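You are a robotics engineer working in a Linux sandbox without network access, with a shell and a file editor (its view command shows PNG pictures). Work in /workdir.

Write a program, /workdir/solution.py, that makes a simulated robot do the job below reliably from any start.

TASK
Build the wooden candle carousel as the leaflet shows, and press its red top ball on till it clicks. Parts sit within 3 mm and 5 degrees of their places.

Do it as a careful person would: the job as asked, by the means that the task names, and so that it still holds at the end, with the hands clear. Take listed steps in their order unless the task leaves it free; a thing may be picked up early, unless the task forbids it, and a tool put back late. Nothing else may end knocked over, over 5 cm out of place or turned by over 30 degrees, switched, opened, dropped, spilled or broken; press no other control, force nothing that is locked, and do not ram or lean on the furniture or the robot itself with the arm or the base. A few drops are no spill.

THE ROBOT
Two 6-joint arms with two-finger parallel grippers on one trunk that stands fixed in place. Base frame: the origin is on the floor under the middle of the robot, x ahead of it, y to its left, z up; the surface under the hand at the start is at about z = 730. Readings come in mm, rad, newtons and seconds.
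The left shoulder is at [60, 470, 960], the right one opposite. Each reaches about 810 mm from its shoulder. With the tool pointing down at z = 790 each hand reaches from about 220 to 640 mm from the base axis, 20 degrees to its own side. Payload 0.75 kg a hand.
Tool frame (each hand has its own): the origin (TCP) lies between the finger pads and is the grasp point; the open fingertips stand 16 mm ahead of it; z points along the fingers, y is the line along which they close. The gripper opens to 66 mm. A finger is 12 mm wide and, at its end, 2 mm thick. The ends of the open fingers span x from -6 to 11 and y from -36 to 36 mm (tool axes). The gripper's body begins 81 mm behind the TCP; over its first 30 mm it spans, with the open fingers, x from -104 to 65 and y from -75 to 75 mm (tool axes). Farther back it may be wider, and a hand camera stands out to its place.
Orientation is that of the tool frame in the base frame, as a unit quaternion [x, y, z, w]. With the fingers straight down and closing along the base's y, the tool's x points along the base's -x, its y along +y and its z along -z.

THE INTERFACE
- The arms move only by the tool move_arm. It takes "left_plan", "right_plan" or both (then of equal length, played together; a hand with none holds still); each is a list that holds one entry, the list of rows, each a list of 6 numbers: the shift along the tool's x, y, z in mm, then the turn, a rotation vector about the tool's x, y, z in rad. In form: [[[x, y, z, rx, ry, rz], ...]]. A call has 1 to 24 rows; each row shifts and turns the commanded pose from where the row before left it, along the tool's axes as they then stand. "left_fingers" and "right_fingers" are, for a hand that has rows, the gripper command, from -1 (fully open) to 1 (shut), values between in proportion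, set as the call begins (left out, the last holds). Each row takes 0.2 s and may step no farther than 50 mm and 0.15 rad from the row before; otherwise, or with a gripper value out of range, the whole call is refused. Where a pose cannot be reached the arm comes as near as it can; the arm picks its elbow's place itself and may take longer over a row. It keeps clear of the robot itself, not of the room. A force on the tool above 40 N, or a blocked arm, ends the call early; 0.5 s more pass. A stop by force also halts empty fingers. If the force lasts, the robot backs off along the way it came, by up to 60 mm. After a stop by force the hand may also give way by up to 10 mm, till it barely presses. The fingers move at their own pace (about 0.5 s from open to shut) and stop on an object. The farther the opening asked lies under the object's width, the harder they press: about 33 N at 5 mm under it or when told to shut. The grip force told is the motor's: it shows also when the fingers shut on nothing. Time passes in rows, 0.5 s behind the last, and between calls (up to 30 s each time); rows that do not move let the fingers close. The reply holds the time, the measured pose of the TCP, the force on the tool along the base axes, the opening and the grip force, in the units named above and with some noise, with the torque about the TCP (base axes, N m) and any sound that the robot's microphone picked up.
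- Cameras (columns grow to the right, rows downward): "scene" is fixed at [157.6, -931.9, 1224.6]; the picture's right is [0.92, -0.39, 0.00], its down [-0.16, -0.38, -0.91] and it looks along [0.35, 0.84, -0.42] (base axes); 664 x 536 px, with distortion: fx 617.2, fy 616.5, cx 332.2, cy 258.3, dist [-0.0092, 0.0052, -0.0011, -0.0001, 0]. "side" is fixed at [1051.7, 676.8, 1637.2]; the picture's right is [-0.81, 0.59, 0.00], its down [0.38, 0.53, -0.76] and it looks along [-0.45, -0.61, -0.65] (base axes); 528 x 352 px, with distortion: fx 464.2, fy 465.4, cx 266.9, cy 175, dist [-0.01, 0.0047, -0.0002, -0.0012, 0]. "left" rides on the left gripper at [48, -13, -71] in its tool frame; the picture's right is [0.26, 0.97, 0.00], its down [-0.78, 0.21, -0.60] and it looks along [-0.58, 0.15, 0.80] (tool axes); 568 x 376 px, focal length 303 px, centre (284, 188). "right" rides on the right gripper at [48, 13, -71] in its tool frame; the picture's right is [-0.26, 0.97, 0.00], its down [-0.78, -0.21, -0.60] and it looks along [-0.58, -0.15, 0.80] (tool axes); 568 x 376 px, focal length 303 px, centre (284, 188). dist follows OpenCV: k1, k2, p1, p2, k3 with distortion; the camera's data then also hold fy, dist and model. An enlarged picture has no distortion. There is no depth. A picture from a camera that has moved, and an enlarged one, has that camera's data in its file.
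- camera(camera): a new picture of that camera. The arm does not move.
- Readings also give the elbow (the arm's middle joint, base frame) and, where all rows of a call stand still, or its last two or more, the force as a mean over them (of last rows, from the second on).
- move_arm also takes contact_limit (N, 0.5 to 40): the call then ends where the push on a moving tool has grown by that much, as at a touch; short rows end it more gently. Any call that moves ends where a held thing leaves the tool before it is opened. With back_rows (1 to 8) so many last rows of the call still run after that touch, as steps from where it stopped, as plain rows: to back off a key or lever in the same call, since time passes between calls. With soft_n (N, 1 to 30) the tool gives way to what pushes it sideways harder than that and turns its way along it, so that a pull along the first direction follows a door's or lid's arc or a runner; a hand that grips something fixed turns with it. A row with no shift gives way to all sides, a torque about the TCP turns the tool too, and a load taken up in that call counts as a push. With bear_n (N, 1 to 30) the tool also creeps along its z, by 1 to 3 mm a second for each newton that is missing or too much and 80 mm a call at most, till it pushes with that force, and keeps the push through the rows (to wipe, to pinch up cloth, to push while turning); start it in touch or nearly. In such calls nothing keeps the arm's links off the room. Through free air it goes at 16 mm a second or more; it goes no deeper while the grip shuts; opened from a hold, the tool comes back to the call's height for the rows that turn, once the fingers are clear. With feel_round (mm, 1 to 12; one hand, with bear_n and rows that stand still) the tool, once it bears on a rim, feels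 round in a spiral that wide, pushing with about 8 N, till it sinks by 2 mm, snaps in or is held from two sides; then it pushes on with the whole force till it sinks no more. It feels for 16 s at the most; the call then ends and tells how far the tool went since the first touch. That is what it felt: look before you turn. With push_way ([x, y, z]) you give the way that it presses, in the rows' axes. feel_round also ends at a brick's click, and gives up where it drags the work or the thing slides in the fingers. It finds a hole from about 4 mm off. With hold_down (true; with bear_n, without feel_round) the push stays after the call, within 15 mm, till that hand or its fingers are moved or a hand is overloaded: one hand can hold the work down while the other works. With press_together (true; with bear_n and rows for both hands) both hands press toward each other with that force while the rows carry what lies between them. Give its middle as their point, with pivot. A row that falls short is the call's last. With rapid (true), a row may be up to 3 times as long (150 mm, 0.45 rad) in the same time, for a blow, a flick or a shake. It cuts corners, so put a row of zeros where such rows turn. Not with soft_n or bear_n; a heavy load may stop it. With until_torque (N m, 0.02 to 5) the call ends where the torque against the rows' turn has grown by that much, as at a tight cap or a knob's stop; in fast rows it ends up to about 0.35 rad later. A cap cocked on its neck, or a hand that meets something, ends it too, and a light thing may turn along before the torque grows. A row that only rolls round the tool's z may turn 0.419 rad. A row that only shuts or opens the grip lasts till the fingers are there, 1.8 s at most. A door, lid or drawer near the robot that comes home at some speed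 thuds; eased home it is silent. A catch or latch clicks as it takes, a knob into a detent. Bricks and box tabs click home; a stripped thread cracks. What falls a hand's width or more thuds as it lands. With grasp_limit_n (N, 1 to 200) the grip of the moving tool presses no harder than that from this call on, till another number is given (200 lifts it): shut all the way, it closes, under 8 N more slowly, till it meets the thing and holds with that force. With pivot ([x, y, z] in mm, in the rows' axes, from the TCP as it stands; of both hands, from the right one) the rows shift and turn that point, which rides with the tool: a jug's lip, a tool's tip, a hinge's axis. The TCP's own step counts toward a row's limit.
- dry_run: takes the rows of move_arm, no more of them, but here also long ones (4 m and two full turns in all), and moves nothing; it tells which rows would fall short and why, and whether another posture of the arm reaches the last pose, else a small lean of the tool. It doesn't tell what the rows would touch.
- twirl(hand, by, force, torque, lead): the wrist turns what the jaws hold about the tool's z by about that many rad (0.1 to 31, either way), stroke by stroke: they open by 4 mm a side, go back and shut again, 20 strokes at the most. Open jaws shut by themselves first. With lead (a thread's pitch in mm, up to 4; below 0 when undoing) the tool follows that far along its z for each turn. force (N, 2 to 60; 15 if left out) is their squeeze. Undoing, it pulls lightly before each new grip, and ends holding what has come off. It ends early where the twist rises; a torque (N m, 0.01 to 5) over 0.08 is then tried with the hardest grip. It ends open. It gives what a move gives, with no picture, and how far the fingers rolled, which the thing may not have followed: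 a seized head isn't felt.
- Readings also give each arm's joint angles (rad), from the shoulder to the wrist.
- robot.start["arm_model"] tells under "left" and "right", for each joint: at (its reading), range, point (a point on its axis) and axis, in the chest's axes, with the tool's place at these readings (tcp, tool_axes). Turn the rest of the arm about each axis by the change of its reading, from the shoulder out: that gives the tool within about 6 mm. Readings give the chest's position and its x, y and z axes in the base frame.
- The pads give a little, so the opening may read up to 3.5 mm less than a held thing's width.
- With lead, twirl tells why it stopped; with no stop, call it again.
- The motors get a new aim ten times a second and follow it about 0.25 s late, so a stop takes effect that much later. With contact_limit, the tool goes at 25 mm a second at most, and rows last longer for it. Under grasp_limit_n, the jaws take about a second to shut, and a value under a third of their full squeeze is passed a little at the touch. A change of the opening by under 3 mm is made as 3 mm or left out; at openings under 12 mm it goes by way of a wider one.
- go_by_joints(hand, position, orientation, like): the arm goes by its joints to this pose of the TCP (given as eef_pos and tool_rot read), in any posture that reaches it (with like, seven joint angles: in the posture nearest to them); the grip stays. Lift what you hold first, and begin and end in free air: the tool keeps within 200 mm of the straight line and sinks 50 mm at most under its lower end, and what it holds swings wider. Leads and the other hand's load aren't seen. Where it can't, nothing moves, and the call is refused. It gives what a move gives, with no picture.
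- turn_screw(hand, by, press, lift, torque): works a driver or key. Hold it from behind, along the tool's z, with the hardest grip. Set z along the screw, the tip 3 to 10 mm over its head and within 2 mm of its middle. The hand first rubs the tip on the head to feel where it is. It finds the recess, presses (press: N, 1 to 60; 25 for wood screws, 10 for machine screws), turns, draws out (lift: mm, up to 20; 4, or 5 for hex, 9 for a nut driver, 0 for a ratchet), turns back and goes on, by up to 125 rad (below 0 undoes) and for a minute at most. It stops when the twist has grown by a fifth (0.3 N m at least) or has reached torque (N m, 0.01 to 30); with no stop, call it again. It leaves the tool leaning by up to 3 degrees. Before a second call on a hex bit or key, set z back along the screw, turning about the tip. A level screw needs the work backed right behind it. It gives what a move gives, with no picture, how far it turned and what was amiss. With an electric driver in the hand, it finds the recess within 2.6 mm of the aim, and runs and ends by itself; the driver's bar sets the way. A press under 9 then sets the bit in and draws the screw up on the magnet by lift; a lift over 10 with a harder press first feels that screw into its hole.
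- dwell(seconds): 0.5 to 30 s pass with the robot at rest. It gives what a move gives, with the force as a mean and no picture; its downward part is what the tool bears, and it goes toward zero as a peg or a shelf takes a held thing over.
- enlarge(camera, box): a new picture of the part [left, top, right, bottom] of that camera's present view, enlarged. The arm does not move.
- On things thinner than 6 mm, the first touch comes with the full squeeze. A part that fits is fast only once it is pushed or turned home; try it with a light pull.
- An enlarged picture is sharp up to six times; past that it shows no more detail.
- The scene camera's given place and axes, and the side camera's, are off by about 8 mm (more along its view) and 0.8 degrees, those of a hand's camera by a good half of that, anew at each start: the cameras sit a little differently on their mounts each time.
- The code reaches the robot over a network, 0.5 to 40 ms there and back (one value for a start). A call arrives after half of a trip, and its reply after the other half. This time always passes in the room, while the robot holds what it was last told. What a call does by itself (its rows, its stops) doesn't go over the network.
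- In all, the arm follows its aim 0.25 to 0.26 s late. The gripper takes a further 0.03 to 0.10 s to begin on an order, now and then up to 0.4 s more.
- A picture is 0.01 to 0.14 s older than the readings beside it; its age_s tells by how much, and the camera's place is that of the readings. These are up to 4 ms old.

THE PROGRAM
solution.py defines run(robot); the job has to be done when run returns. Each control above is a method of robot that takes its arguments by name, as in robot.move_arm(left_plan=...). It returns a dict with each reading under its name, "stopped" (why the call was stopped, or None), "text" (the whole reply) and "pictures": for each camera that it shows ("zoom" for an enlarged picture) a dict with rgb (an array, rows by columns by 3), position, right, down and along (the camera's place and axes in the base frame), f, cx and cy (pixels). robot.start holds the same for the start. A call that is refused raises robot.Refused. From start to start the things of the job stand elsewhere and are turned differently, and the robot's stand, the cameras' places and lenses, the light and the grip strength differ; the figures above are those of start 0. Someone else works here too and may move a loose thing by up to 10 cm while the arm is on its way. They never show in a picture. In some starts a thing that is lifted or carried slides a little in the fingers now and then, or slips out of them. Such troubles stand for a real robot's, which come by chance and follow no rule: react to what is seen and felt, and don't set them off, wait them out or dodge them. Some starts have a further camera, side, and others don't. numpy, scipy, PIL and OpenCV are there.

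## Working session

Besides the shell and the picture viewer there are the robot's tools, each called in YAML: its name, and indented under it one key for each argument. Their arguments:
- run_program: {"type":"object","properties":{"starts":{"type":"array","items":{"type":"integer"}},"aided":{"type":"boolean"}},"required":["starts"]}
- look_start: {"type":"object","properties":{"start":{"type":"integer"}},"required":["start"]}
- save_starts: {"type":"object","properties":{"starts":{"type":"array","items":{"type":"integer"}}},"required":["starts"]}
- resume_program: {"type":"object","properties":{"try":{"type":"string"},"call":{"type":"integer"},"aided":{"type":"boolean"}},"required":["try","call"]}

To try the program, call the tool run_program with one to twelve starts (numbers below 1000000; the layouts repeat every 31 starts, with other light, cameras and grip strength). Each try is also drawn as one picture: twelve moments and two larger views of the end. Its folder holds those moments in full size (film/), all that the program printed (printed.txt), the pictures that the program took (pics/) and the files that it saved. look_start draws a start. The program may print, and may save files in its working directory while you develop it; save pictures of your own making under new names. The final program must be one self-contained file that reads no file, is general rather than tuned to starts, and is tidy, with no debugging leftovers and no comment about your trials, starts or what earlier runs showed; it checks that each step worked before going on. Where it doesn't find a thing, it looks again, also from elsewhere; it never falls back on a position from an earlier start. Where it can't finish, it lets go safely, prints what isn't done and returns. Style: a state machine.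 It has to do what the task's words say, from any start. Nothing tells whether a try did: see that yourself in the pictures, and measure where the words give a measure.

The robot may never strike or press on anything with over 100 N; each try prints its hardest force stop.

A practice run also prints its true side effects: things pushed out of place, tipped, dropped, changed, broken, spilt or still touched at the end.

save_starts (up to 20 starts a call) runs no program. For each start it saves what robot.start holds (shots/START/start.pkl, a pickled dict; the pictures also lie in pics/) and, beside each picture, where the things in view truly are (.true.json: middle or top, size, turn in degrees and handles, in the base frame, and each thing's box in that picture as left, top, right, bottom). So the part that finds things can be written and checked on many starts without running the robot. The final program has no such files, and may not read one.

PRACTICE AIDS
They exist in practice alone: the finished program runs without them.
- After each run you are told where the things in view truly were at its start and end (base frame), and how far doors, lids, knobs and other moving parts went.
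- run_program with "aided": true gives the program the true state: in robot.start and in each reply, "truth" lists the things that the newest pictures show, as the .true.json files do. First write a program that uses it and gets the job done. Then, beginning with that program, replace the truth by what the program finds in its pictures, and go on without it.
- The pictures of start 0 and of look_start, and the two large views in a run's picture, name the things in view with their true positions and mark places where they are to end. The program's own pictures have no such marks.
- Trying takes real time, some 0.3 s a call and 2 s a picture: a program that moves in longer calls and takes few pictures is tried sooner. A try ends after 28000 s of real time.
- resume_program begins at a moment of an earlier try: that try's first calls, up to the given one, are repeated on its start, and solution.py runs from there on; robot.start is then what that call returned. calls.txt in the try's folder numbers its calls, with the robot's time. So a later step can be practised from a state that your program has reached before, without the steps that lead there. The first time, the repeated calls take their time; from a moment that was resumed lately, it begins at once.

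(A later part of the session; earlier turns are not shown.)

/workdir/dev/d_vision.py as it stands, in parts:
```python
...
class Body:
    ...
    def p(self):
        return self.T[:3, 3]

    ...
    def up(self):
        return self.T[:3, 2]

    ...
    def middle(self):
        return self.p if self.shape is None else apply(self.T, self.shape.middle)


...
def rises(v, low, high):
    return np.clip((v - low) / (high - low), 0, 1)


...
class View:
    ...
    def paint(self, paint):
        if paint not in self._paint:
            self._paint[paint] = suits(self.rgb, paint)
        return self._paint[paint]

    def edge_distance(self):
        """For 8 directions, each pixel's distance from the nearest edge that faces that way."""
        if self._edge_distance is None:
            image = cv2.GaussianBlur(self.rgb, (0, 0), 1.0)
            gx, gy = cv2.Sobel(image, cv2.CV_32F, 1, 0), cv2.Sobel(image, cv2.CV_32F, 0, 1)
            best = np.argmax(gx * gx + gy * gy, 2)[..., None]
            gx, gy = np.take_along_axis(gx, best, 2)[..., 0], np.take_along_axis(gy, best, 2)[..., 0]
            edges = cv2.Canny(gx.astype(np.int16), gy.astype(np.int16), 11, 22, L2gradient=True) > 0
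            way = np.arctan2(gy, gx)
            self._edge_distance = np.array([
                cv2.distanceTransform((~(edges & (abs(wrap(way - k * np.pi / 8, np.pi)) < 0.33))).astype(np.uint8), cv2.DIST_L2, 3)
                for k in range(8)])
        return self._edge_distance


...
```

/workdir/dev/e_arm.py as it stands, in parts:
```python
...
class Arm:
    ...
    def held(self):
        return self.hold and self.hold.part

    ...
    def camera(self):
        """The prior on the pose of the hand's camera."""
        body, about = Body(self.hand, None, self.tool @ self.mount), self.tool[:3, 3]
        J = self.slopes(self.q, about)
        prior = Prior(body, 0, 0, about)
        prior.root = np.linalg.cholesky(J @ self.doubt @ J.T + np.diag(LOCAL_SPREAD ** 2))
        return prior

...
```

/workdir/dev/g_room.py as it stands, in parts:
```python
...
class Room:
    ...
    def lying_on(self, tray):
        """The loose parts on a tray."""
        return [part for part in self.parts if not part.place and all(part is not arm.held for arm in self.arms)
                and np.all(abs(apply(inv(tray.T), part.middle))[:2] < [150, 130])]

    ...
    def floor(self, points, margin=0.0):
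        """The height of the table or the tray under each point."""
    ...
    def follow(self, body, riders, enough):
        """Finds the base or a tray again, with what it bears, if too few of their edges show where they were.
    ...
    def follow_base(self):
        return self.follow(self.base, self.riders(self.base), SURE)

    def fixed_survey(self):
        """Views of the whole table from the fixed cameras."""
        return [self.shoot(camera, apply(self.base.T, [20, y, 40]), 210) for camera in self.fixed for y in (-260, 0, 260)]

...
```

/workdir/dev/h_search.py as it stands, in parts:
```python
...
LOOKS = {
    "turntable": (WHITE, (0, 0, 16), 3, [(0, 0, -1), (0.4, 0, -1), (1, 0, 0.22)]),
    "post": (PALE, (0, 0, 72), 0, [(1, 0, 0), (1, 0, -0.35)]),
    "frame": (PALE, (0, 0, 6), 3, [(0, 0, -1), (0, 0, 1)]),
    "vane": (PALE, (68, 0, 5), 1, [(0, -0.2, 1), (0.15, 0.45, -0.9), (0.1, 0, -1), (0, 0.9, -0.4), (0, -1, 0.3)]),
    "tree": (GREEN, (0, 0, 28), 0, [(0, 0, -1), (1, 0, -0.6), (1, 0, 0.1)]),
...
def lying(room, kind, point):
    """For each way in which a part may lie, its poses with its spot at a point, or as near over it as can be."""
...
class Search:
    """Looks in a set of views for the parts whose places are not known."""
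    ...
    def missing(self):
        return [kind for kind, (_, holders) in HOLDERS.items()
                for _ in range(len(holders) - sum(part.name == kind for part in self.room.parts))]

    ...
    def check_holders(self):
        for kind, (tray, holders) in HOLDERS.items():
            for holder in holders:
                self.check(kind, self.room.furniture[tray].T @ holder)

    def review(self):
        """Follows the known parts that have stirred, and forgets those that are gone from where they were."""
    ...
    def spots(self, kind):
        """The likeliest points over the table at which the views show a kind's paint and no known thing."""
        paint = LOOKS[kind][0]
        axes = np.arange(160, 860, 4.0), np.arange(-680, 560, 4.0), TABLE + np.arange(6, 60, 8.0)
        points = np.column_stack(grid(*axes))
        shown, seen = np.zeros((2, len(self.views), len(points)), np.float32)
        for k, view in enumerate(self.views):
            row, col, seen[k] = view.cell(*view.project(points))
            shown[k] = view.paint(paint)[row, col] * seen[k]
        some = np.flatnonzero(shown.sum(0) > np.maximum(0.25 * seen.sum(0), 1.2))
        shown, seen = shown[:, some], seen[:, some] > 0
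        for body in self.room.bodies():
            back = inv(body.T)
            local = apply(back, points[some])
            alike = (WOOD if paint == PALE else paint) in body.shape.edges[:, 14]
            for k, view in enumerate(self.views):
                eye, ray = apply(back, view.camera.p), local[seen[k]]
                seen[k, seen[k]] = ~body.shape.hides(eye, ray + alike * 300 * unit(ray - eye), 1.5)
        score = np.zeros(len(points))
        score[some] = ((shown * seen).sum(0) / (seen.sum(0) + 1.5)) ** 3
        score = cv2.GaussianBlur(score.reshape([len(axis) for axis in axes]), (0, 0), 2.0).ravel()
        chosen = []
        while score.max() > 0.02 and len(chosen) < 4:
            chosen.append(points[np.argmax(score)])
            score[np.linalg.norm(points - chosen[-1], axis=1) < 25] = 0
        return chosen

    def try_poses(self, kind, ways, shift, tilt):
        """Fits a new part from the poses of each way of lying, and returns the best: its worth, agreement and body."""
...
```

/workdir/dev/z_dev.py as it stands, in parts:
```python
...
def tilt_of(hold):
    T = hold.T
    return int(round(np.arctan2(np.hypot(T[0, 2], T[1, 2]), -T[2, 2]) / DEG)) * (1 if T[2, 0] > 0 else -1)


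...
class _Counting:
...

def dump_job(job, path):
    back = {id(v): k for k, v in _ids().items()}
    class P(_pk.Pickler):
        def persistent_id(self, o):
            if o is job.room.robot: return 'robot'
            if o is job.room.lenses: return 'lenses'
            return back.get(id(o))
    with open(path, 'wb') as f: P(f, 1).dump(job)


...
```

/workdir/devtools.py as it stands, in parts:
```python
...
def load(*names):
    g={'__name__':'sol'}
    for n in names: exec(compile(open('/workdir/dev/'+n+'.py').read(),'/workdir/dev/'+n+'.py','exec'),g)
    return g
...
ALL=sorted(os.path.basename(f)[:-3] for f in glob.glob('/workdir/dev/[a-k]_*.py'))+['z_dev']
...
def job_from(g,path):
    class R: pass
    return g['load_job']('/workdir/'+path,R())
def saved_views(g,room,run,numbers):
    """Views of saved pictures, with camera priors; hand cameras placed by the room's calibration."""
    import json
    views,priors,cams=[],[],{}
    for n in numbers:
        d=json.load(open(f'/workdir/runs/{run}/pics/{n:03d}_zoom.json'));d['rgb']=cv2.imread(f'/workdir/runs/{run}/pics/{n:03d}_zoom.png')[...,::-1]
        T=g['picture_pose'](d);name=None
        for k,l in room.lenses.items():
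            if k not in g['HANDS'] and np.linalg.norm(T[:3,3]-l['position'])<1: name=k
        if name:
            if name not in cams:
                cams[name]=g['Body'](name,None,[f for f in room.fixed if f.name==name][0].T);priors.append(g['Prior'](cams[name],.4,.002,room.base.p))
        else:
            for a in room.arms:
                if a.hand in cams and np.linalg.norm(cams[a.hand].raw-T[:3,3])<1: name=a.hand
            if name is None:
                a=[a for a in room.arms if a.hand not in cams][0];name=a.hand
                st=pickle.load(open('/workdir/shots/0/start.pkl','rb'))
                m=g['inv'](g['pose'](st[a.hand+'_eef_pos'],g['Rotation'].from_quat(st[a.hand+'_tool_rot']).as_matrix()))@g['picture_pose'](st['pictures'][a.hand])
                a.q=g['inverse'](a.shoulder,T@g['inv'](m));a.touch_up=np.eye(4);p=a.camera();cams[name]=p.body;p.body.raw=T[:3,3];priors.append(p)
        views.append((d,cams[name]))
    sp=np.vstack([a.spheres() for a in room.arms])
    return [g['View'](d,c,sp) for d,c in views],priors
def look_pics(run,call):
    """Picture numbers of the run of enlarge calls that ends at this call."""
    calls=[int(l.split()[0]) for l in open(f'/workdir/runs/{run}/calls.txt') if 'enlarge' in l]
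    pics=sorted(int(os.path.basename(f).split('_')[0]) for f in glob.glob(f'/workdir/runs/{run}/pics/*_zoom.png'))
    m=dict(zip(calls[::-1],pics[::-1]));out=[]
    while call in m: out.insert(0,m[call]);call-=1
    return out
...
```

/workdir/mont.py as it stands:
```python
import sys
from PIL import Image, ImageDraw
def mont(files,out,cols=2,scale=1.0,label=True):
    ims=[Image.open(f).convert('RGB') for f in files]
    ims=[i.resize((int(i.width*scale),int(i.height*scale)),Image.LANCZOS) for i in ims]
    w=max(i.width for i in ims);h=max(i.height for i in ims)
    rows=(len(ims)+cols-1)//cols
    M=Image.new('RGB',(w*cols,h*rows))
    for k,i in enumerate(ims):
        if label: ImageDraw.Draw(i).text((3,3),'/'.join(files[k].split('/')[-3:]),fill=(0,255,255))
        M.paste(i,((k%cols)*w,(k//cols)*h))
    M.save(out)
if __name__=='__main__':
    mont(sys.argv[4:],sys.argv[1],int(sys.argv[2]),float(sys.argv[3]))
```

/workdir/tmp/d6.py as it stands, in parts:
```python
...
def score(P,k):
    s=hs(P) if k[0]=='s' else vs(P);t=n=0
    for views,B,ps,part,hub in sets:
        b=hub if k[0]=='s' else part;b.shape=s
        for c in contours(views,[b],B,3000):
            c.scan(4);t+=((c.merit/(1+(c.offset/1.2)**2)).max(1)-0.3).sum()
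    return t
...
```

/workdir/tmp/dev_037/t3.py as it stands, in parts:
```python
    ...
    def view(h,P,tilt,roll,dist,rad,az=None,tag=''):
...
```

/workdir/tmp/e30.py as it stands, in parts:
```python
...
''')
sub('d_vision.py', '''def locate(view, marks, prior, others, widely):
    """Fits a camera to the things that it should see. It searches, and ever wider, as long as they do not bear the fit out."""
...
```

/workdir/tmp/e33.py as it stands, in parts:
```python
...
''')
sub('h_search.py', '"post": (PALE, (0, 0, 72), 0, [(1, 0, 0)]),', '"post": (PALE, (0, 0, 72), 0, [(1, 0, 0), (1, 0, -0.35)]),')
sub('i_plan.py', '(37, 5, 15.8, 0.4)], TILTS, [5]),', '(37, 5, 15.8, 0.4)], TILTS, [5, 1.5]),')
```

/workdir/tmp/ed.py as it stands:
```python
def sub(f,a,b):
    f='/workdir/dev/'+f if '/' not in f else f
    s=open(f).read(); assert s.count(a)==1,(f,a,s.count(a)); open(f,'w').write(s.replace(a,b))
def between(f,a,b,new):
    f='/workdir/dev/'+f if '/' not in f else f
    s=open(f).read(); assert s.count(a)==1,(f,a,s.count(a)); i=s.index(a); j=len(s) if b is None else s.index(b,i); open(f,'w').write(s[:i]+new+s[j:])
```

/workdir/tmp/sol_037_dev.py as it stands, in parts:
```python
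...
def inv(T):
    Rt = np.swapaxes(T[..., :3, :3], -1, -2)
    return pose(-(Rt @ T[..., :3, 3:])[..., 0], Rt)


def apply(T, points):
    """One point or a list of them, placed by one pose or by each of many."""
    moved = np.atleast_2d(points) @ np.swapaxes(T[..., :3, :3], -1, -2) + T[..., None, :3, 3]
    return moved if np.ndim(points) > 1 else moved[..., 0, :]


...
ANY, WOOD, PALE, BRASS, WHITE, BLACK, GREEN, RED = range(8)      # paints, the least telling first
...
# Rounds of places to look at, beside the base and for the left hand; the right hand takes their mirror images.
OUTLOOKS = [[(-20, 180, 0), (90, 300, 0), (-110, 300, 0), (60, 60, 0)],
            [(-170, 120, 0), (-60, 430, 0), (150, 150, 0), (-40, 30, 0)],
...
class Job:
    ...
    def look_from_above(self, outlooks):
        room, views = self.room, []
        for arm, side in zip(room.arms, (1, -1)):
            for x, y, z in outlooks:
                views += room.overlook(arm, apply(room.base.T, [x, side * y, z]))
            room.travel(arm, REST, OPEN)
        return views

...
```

View /workdir/tmp/m.jpg

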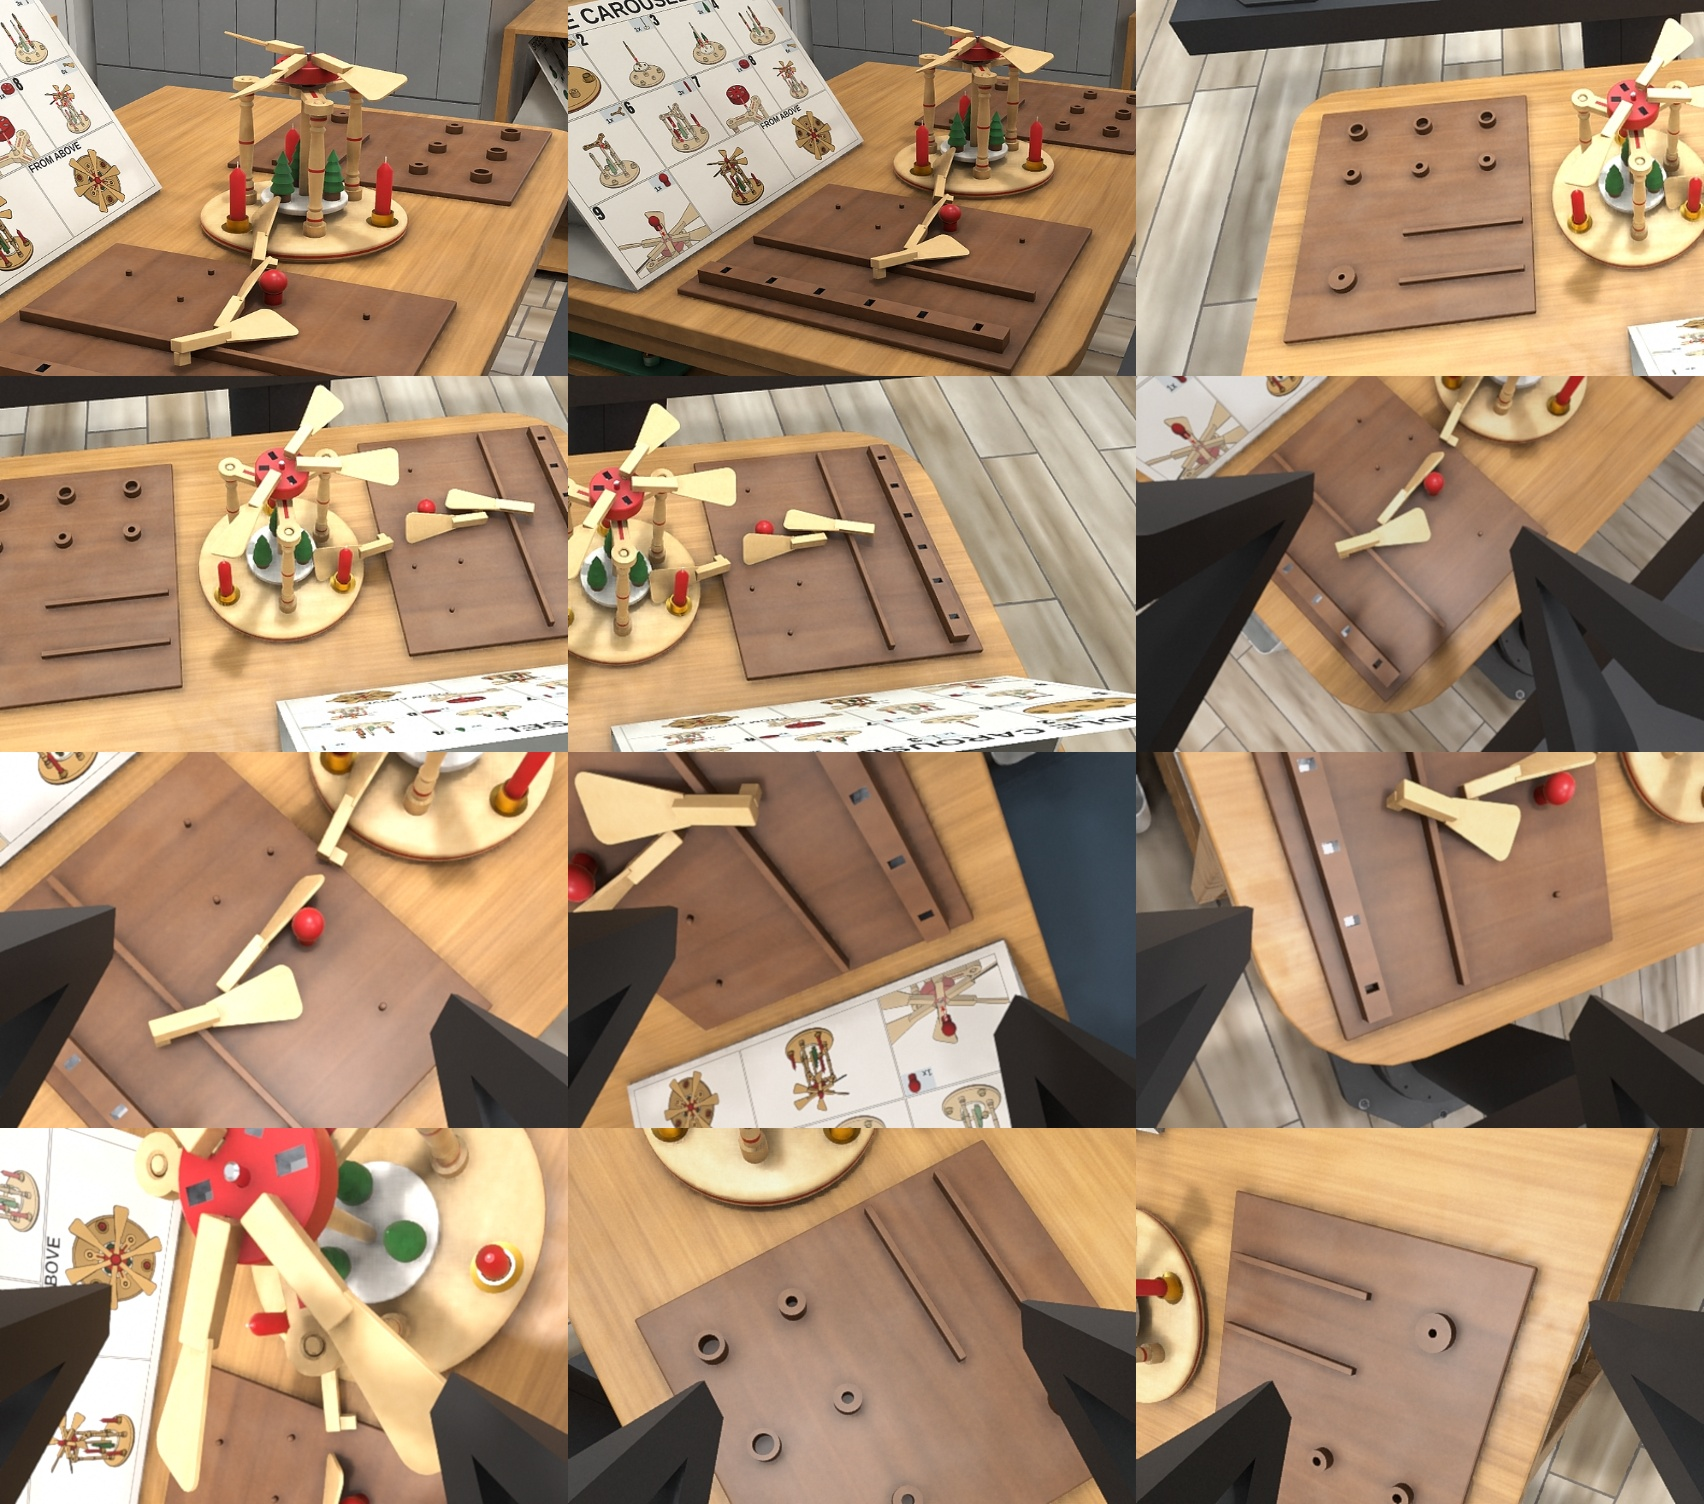

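```bash
cd /workdir && cat > tmp/s23.py <<'E'
from devtools import *
g=load(*ALL);globals().update({k:v for k,v in g.items() if k[0]!='_' and k not in('load','sheet','draw')})
for f in sorted(glob.glob('runs/03[2-8]_*/ck*_fit.pkl')+glob.glob('runs/042*/ck*_fit.pkl')):
    try: job=job_from(g,f)
    except Exception as e: continue
    arm=job.plan.arm
    if arm.held.name!='hub': continue
    h=arm.hold;P=apply(h.T,[3.5,0,15]);
    print(f[5:-8],arm.hand,'tilt',tilt_of(h),'reach',16-h.pad[2],'w',arm.width,'tip in hub',P.round(1),'aside x',apply(inv(h.T),[0,0,P[2]]).round(1))
E
./py tmp/s23.py; grep -n "def hub" -A16 dev/c_parts.py | cut -c1-170; ./py mont.py tmp/m.jpg 1 0.8 runs/042_start6/look0964.jpg runs/042_start6/look1023.jpg
```

```text
032_start2/ck1044 right tilt 0 reach 3.0 w 52.9 tip in hub [0.  0.9 8.8] aside x [ 4.4  0.  15. ]
032_start2/ck1098 right tilt 0 reach 6.0 w 52.5 tip in hub [-0.6  0.2  5.2] aside x [ 2.8 -0.  15. ]
032_start5/ck0870 left tilt -31 reach 3.0 w 52.8 tip in hub [-1.2 -0.7  8.7] aside x [ 4.7  0.  14.3]
033_start31/ck0817 right tilt -15 reach 3.0 w 52.9 tip in hub [1.1 0.7 9.9] aside x [ 4.8 -0.  14.7]
033_start34/ck1026 left tilt -30 reach 3.0 w 52.8 tip in hub [1.5 0.9 7.7] aside x [ 5.  -0.1 14.1]
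034_start36/ck0817 left tilt -31 reach 3.0 w 53.0 tip in hub [-2.5 -1.4  7.4] aside x [ 6.  -0.  13.5]
034_start50/ck0861 right tilt -30 reach 3.0 w 53.0 tip in hub [-0.2 -0.1  8.1] aside x [ 3.3 -0.  15.1]
037_start32/ck0810 right tilt 0 reach 6.0 w 52.5 tip in hub [0.7 0.2 5.2] aside x [ 4.2  0.  15. ]
037_start40/ck0851 right tilt -15 reach 3.0 w 52.9 tip in hub [-0.5 -0.4  8.2] aside x [ 2.9  0.  15.2]
037_start44/ck0838 right tilt -30 reach 3.0 w 52.7 tip in hub [0.3 0.1 7.7] aside x [ 3.8  0.  14.8]
037_start45/ck0761 left tilt -30 reach 3.0 w 53.0 tip in hub [-1.6 -1.   8.4] aside x [ 5.2 -0.  14. ]
038_start10/ck0752 right tilt -30 reach 3.0 w 52.8 tip in hub [0.7 0.3 8.2] aside x [ 4.2  0.1 14.6]
038_start16/ck0739 left tilt -30 reach 6.0 w 53.0 tip in hub [-2.4 -1.4  4.1] aside x [ 5.9 -0.  13.6]
038_start6/ck0791 right tilt -15 reach 6.0 w 53.0 tip in hub [-0.1 -1.5  5.7] aside x [ 4.9  0.1 14.6]
042_start6/ck0902 left tilt -30 reach 6.0 w 52.3 tip in hub [-3.2 -3.2  5.9] aside x [ 7.4  0.  12.8]
042_start6/ck0965 right tilt 15 reach 3.0 w 52.9 tip in hub [ 0.4 -0.2  8.7] aside x [ 3.   0.1 14.9]
042_start6/ck1024 right tilt -15 reach 6.0 w 53.6 tip in hub [ 0.4 -1.4  5.2] aside x [ 4.9 -0.  14.6]
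042_start6/ck1083 left tilt -30 reach 6.0 w 53.0 tip in hub [-0.1 -3.2  5.9] aside x [ 6.3  0.1 13.4]
74:def hub_shape():
75-    shape = Shape().lathe([(0, 0), (26, 0), (27, 1), (27, 17), (26, 18), (2.9, 18, BLACK), (2.9, 13)], RED, sides=100, crease=60 * DEG)
76-    for a in SIXTHS:
77-        shape.patch(apply(spin(a), [(12.65, -3.2, 18), (23.05, -3.2, 18), (23.05, 3.2, 18), (12.65, 3.2, 18)]), Z, ANY, RED)
78-    return shape.done()
79-
80-
81-def vane_shape():
82-    shape = Shape().bar((-5, -6.1, 0), (40.3, 6.1, 9.4), 0.5, WOOD).bar((-5, -3, -11.35), (5, 3, 1), 0.5, WOOD)
83-    outline = [(x, y, 1.1) for x, y in [(34.6, 7.95)] + arc(90.4, 11.2, 8.1, 0, 100, 5)]
84-    return shape.solid(apply(pose(4.8 * Z, turn(27 * DEG * X)), mirrored(mirrored(outline, Y), Z)), WOOD).done()
85-
86-
87-def ball_shape():
88-    return Shape().lathe([(0, 0), (7.05, 0), (7.05, 13.1)] + arc(0, 21.4, 10.9, -45, 90, 15), RED, crease=60 * DEG).done()
89-
90-
```

View /workdir/tmp/m.jpg

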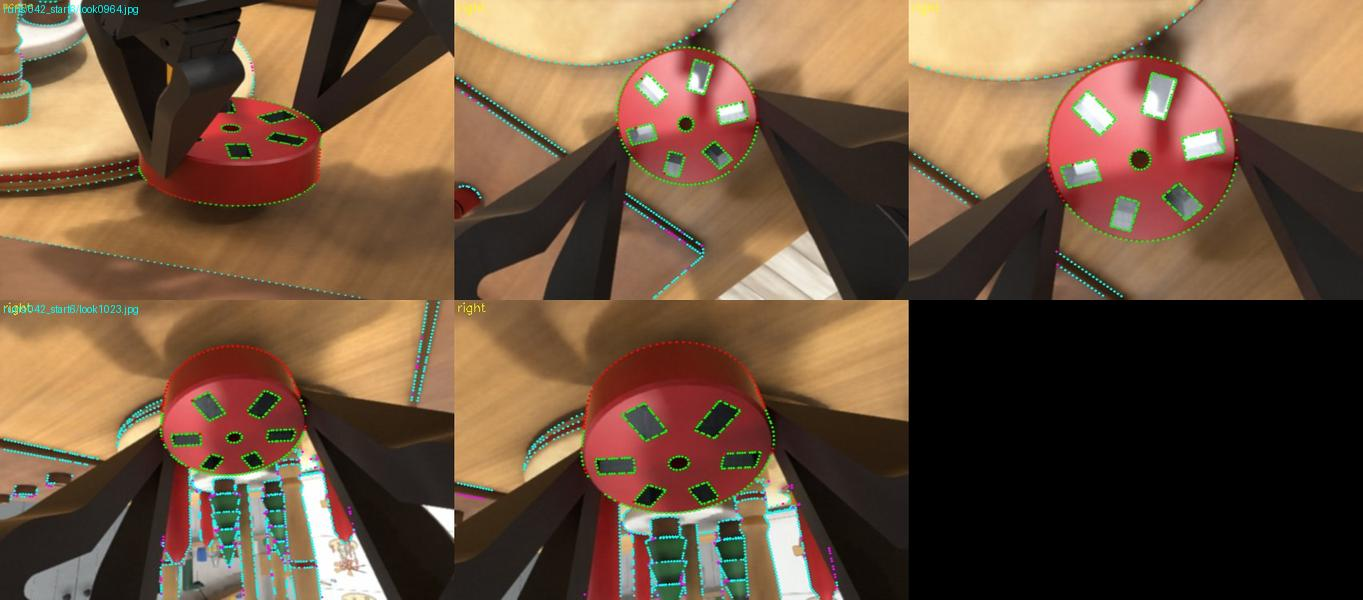

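```bash
cd /workdir && cat >> devtools.py <<'E'
def replay_search(g,run,ck,rounds=1):
    """Room and views of a search, from saved pictures; the room is as it was before Search.review of the given round."""
    import json
    job=job_from(g,f'runs/{run}/ck{ck:04d}_search.pkl');room=job.room
    calls=[int(l.split()[0]) for l in open(f'/workdir/runs/{run}/calls.txt') if 'enlarge' in l]
    pics=sorted(int(os.path.basename(f).split('_')[0]) for f in glob.glob(f'/workdir/runs/{run}/pics/*_zoom.png'))
    m=dict(zip(calls[::-1],pics[::-1]));todo=[m[c] for c in calls if c>ck and c in m]
    st=pickle.load(open('/workdir/shots/0/start.pkl','rb'))
    mounts={a.hand:g['inv'](g['pose'](st[a.hand+'_eef_pos'],g['Rotation'].from_quat(st[a.hand+'_tool_rot']).as_matrix()))@g['picture_pose'](st['pictures'][a.hand]) for a in room.arms}
    meta=lambda n: json.load(open(f'/workdir/runs/{run}/pics/{n:03d}_zoom.json'))
    def enlarge(camera,box):
        n=todo.pop(0);d=meta(n);d['rgb']=cv2.imread(f'/workdir/runs/{run}/pics/{n:03d}_zoom.png')[...,::-1]
        return {'pictures':{'zoom':d}}
    def travel(arm,goal,*a,**k):
        arm.touch_up=np.eye(4);arm.width=66.0
        arm.q=goal.copy() if goal is g['REST'] else g['inverse'](arm.shoulder,g['picture_pose'](meta(todo[0]))@g['inv'](mounts[arm.hand]))
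    room.robot.enlarge=enlarge;room.travel=travel
    for arm in room.arms: travel(arm,g['REST'])
    room.follow_base()
    for tray in g['TRAYS']: room.follow(room.furniture[tray],room.lying_on(room.furniture[tray]),g['FOUND'])
    fixed=room.fixed_survey();g['Search'](room,fixed).check_holders()
    views=fixed+job.look_from_above(g['OUTLOOKS'][0])
    del room.travel
    return job,views
def save_search(g,job,views,path):
    job.saved=[(v.camera,v.rgb.astype(np.float16),v.f,v.centre,v.screen.astype(np.float16)) for v in views];g['dump_job'](job,path)
def load_search(g,path):
    job=job_from(g,path);views=[]
    for c,rgb,f,centre,screen in job.saved:
        v=g['View'](dict(rgb=rgb,f=f,cx=centre[0]+.5,cy=centre[1]+.5),c);v.rgb=rgb.astype(np.float32);v.screen=screen.astype(np.float32);views.append(v)
    return job,views
E
cat > tmp/s24.py <<'E'
from devtools import *
g=load(*ALL);globals().update({k:v for k,v in g.items() if k[0]!='_' and k not in('load','sheet','draw')})
for spec in sys.argv[1:]:
    run,cks=spec.split(':')
    all_=sorted(int(os.path.basename(f)[2:6]) for f in glob.glob(f'runs/{run}/ck*_search.pkl'))
    for ck in [all_[int(k)] for k in cks.split(',')]:
        t=time.time();job,views=replay_search(g,run,ck)
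        Search(job.room,views).review()
        save_search(g,job,views,f'runs/{run}/sv{ck:04d}.pkl');print(run,ck,len(views),Search(job.room,views).missing(),'%.0fs'%(time.time()-t),flush=True)
E
ls runs/04[12]*/ck*_search.pkl | sed 's/.*start//' | tr '\n' ' '
(timeout 560 ./py tmp/s24.py 042_start6:5,6,7,8,0,1,2 > tmp/o1.txt 2>&1 & timeout 560 ./py tmp/s24.py 041_start10:0,1,2,3,4,5 037_start45:0 038_start4:0 038_start16:0 > tmp/o2.txt 2>&1; wait); cat tmp/o1.txt tmp/o2.txt
```

```text
10/ck0082_search.pkl 10/ck0209_search.pkl 10/ck0274_search.pkl 10/ck0512_search.pkl 10/ck0575_search.pkl 10/ck0808_search.pkl 6/ck0631_search.pkl 6/ck0693_search.pkl 6/ck0908_search.pkl 6/ck0968_search.pkl 6/ck1027_search.pkl 6/ck1159_search.pkl 6/ck1220_search.pkl 6/ck1314_search.pkl 6/ck1580_search.pkl 6/ck1654_search.pkl 6/ck1698_search.pkl 6/ck1741_search.pkl 6/ck1786_search.pkl 6/ck1832_search.pkl 6/ck1875_search.pkl 042_start6 1159 22 ['vane'] 17s
042_start6 1220 22 ['vane'] 17s
042_start6 1314 22 ['vane', 'vane'] 19s
042_start6 1580 22 [] 16s
042_start6 631 22 ['candle'] 17s
042_start6 693 22 ['candle'] 19s
042_start6 908 22 ['hub'] 17s
041_start10 82 20 ['turntable'] 16s
041_start10 209 22 ['tree'] 16s
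041_start10 274 22 ['tree'] 19s
041_start10 512 22 ['post'] 17s
041_start10 575 22 ['post'] 18s
041_start10 808 22 ['frame'] 15s
037_start45 21 22 ['turntable', 'vane', 'tree', 'tree', 'tree'] 18s
038_start4 21 22 ['turntable', 'tree', 'ball'] 20s
038_start16 21 22 ['turntable', 'tree', 'hub', 'ball'] 18s
```

```bash
cd /workdir && cp -r dev tmp/dev_042 && cat > tmp/s25.py <<'E'
from devtools import *
g=load(*ALL);globals().update({k:v for k,v in g.items() if k[0]!='_' and k not in('load','sheet','draw')})
for f in sys.argv[1:]:
    job,views=load_search(g,f);room=job.room;s=Search(room,views)
    room.parts=[p for p in room.parts if p.place or p.name not in('vane','post','frame')];s.check_holders()
    print(f[5:],s.missing())
    for kind in dict.fromkeys(s.missing()):
        if LOOKS[kind][0]!=PALE: continue
        t=time.time();spots=s.spots(kind);print('  spots %.0fs'%(time.time()-t))
        for spot in spots:
            t=time.time();worth,fit,part=s.try_poses(kind,lying(room,kind,spot),[6,6,4],0.14)
            pts=apply(part.T,part.shape.skin)
            print('   ',kind,spot.round(),'worth %.0f fit %.2f'%(worth,fit),part.middle.round(),'up',part.up.round(1),'low %.1f'%(pts[:,2]-room.floor(pts)).min(),'%.0fs'%(time.time()-t),flush=True)
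E
(timeout 560 ./py tmp/s25.py runs/042_start6/sv1580.pkl runs/042_start6/sv1220.pkl runs/037_start45/sv0021.pkl > tmp/o1.txt 2>&1 & timeout 560 ./py tmp/s25.py runs/041_start10/sv0{512,575,808}.pkl runs/042_start6/sv1159.pkl > tmp/o2.txt 2>&1; wait); cat tmp/o1.txt tmp/o2.txt
```

```text
042_start6/sv1580.pkl ['vane', 'vane', 'vane']
  spots 7s
    vane [ 388. -164.  736.] worth 165 fit 0.46 [ 391. -166.  743.] up [-0.  -0.9  0.3] low -8.1 5s
    vane [408. 116. 752.] worth 740 fit 0.74 [403. 143. 750.] up [1.  0.1 0.1] low -0.2 6s
    vane [ 596. -308.  736.] worth 232 fit 0.54 [ 584. -322.  740.] up [ 1.  -0.   0.1] low -4.6 4s
    vane [376.  24. 768.] worth 46 fit 0.38 [393.  53. 747.] up [ 0.3 -0.9  0.3] low -10.5 6s
042_start6/sv1220.pkl ['vane', 'vane']
  spots 6s
    vane [344.  36. 768.] worth 109 fit 0.42 [340.  19. 752.] up [ 0.1  0.2 -1. ] low 5.7 6s
    vane [380.  28. 760.] worth 63 fit 0.39 [360.  18. 749.] up [-0.2  0.2  1. ] low 9.0 7s
    vane [356.  20. 752.] worth 152 fit 0.50 [351.  14. 736.] up [ 0.8 -0.1 -0.5] low -23.0 5s
    vane [360.  24. 784.] worth 34 fit 0.38 [360.  -1. 781.] up [-0.1  0.1  1. ] low 26.2 6s
037_start45/sv0021.pkl ['turntable', 'vane', 'tree', 'tree', 'tree']
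  spots 3s
    vane [308. 112. 736.] worth 634 fit 0.92 [308. 144. 738.] up [ 0.4 -0.1  0.9] low 0.5 4s
    vane [308. 136. 744.] worth 629 fit 0.91 [308. 144. 738.] up [ 0.3 -0.1  0.9] low 0.2 4s
    vane [308. 180. 752.] worth 161 fit 0.48 [310. 201. 745.] up [ 0.6 -0.1  0.8] low -0.7 4s
    vane [312. 156. 760.] worth 200 fit 0.54 [304. 161. 746.] up [ 0.5 -0.2  0.9] low 4.8 4s
041_start10/sv0512.pkl ['post']
  spots 3s
    post [ 460. -244.  752.] worth 1215 fit 0.88 [ 455. -229.  745.] up [ 0.3 -1.   0. ] low 0.3 2s
    post [ 452. -216.  752.] worth 1152 fit 0.86 [ 455. -229.  745.] up [ 0.3 -1.   0. ] low 0.4 3s
    post [ 468. -268.  752.] worth 99 fit 0.39 [ 466. -274.  748.] up [ 0.2 -1.   0. ] low 1.1 2s
    post [ 444. -192.  752.] worth 94 fit 0.42 [ 447. -191.  743.] up [-0.3  0.9  0.3] low -18.3 3s
041_start10/sv0575.pkl ['post', 'post']
  spots 2s
    post [ 456. -240.  752.] worth 1185 fit 0.85 [ 455. -228.  745.] up [ 0.3 -1.   0. ] low 0.2 2s
    post [ 452. -212.  752.] worth 700 fit 0.64 [ 454. -223.  746.] up [-0.3  1.   0. ] low 0.3 2s
    post [ 464. -264.  752.] worth 384 fit 0.52 [ 459. -240.  745.] up [-0.2  1.  -0.1] low -5.2 2s
    post [ 452. -104.  760.] worth -45 fit 0.33 [ 449. -119.  777.] up [-0.8  0.4  0.5] low 8.0 3s
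041_start10/sv0808.pkl ['frame']
  spots 2s
    frame [ 464. -232.  752.] worth 2091 fit 0.87 [ 471. -209.  752.] up [ 0.1 -0.1  1. ] low 0.7 3s
    frame [ 472. -264.  752.] worth 84 fit 0.38 [ 482. -228.  742.] up [ 0.1 -0.2  1. ] low -16.7 3s
    frame [ 448. -212.  760.] worth 2210 fit 0.89 [ 471. -209.  752.] up [ 0.1 -0.1  1. ] low 0.6 3s
    frame [ 416. -208.  760.] worth 337 fit 0.44 [ 397. -188.  759.] up [ 0.1 -0.1  1. ] low 7.6 3s
042_start6/sv1159.pkl ['vane']
  spots 7s
    vane [ 592. -300.  736.] worth 287 fit 0.57 [ 572. -276.  738.] up [0.9 0.  0.5] low -6.9 5s
    vane [408. 112. 752.] worth 918 fit 0.89 [402. 145. 750.] up [1.  0.1 0.1] low 0.2 7s
    vane [ 600. -324.  744.] worth 199 fit 0.48 [ 586. -309.  753.] up [0.8 0.1 0.6] low 8.9 4s
    vane [ 608. -336.  768.] worth 165 fit 0.49 [ 603. -355.  761.] up [-1.  -0.   0.2] low 19.7 4s
```

```bash
cd /workdir/tmp && cat > e36.py <<'E'
from ed import *
sub('d_vision.py', '''    def edge_distance(self):''', '''    def stands_out(self, middle):
        """How far each pixel's colour differs from that of the hand's width around it, at the distance of a point."""
        scale = np.linalg.norm(middle - self.camera.p) / self.f / 5
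        small = cv2.resize(self.rgb, None, fx=scale, fy=scale, interpolation=cv2.INTER_AREA).astype(np.uint8)
        return rises(np.linalg.norm(self.rgb - cv2.resize(cv2.medianBlur(small, 15), tuple(self.size)), axis=2), 12, 35)

    def edge_distance(self):''')
sub('h_search.py', '''            shown[k] = view.paint(paint)[row, col] * seen[k]
''', '''            painted = view.paint(paint) * (view.stands_out(self.room.base.p) if paint == PALE else 1)
            shown[k] = painted[row, col] * seen[k]
''')
sub('h_search.py', "while score.max() > 0.02 and len(chosen) < 4:", "while score.max() > 0.004 and len(chosen) < 7:")
sub('h_search.py', "score[np.linalg.norm(points - chosen[-1], axis=1) < 25] = 0", "score[np.linalg.norm((points - chosen[-1])[:, :2], axis=1) < 25] = 0")
E
python3 e36.py; cd ..; (timeout 560 ./py tmp/s25.py runs/042_start6/sv1580.pkl runs/042_start6/sv1220.pkl runs/037_start45/sv0021.pkl > tmp/o1.txt 2>&1 & timeout 560 ./py tmp/s25.py runs/041_start10/sv0575.pkl runs/042_start6/sv1159.pkl > tmp/o2.txt 2>&1; wait); cat tmp/o1.txt tmp/o2.txt
```

```text
042_start6/sv1580.pkl ['vane', 'vane', 'vane']
  spots 2s
    vane [408. 120. 752.] worth 749 fit 0.75 [409. 144. 750.] up [-1.  -0.1 -0.1] low -0.1 5s
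    vane [404. 148. 752.] worth 356 fit 0.53 [408. 157. 750.] up [-1.  -0.2 -0.2] low -1.7 6s
    vane [400.  96. 768.] worth 355 fit 0.55 [403. 123. 756.] up [1.  0.1 0.2] low 0.8 6s
    vane [416.  64. 744.] worth 134 fit 0.51 [416.  82. 734.] up [0.  0.1 1. ] low -19.9 5s
    vane [388. 208. 752.] worth 866 fit 0.69 [386. 205. 749.] up [ 0.2 -0.3  0.9] low 0.7 6s
    vane [ 388. -168.  736.] worth 124 fit 0.48 [ 416. -164.  735.] up [ 0.  -0.7  0.7] low -7.5 5s
    vane [364. -16. 784.] worth -77 fit 0.30 [377. -46. 777.] up [-0.8 -0.3  0.6] low 20.5 6s
042_start6/sv1220.pkl ['vane', 'vane']
  spots 2s
    vane [404. 132. 760.] worth 885 fit 0.86 [402. 144. 750.] up [1.  0.1 0.1] low 0.4 6s
    vane [412. 108. 752.] worth 903 fit 0.88 [402. 144. 750.] up [1.  0.1 0.1] low 0.3 6s
    vane [420.  64. 752.] worth 186 fit 0.49 [432.  42. 745.] up [0.3 0.2 0.9] low -10.6 6s
    vane [396. 184. 752.] worth 224 fit 0.48 [407. 156. 751.] up [0.1 0.2 1. ] low -5.4 5s
    vane [420. 340. 736.] worth 137 fit 0.45 [441. 340. 749.] up [-0.  -0.9  0.3] low -1.4 4s
    vane [404. 160. 752.] worth 222 fit 0.50 [407. 144. 744.] up [ 1.   0.2 -0.2] low -15.5 6s
    vane [ 464. -164.  736.] worth 214 fit 0.54 [ 446. -164.  730.] up [ 0. -0.  1.] low -16.8 5s
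037_start45/sv0021.pkl ['turntable', 'vane', 'tree', 'tree', 'tree']
  spots 2s
    vane [308. 112. 736.] worth 634 fit 0.92 [308. 144. 738.] up [ 0.4 -0.1  0.9] low 0.5 4s
    vane [308. 140. 744.] worth 630 fit 0.91 [308. 144. 738.] up [ 0.3 -0.1  0.9] low 0.5 4s
    vane [308. 180. 752.] worth 161 fit 0.48 [310. 201. 745.] up [ 0.6 -0.1  0.8] low -0.7 4s
    vane [328.  96. 736.] worth 498 fit 0.79 [308. 140. 735.] up [ 0.4 -0.1  0.9] low -2.3 4s
    vane [332. 124. 744.] worth 635 fit 0.91 [308. 144. 738.] up [ 0.3 -0.1  0.9] low 0.2 4s
    vane [324. 160. 752.] worth 151 fit 0.53 [310. 202. 745.] up [ 0.9 -0.1  0.5] low -7.4 4s
    vane [300.  88. 736.] worth 151 fit 0.50 [308.  62. 746.] up [-0.2  0.1  1. ] low 4.5 4s
041_start10/sv0575.pkl ['post', 'post']
  spots 2s
    post [ 456. -240.  752.] worth 1185 fit 0.85 [ 455. -228.  745.] up [ 0.3 -1.   0. ] low 0.2 2s
    post [ 452. -212.  752.] worth 700 fit 0.64 [ 454. -223.  746.] up [-0.3  1.   0. ] low 0.3 2s
    post [ 464. -264.  752.] worth 384 fit 0.52 [ 459. -240.  745.] up [-0.2  1.  -0.1] low -5.2 2s
    post [ 452. -104.  760.] worth -45 fit 0.33 [ 449. -119.  777.] up [-0.8  0.4  0.5] low 8.0 3s
    post [ 444. -188.  752.] worth 76 fit 0.38 [ 444. -181.  742.] up [ 0.2 -1.   0.1] low -3.9 2s
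    post [436. -68. 776.] worth -103 fit 0.32 [447. -55. 766.] up [ 0.   1.  -0.1] low 8.9 3s
    post [420. -48. 784.] worth -36 fit 0.33 [402. -46. 777.] up [ 0.2 -1.  -0. ] low 25.0 3s
042_start6/sv1159.pkl ['vane']
  spots 2s
    vane [412. 108. 744.] worth 914 fit 0.89 [402. 144. 750.] up [1.  0.1 0.1] low 0.4 6s
    vane [404. 132. 760.] worth 914 fit 0.89 [402. 145. 750.] up [1.  0.1 0.1] low 0.4 6s
    vane [400. 188. 752.] worth 186 fit 0.50 [408. 164. 747.] up [-0.1  0.3  0.9] low -11.6 5s
    vane [404. 160. 752.] worth 271 fit 0.55 [412. 145. 745.] up [0.1 0.1 1. ] low -4.0 6s
    vane [ 404. -456.  736.] worth 207 fit 0.51 [ 428. -464.  724.] up [-0.1 -0.5  0.9] low -20.5 4s
    vane [ 468. -168.  736.] worth 163 fit 0.49 [ 447. -167.  741.] up [-0.2 -0.1 -1. ] low -14.8 5s
    vane [248. 316. 736.] worth 156 fit 0.47 [248. 279. 738.] up [ 1.   0.  -0.1] low -14.2 4s
```

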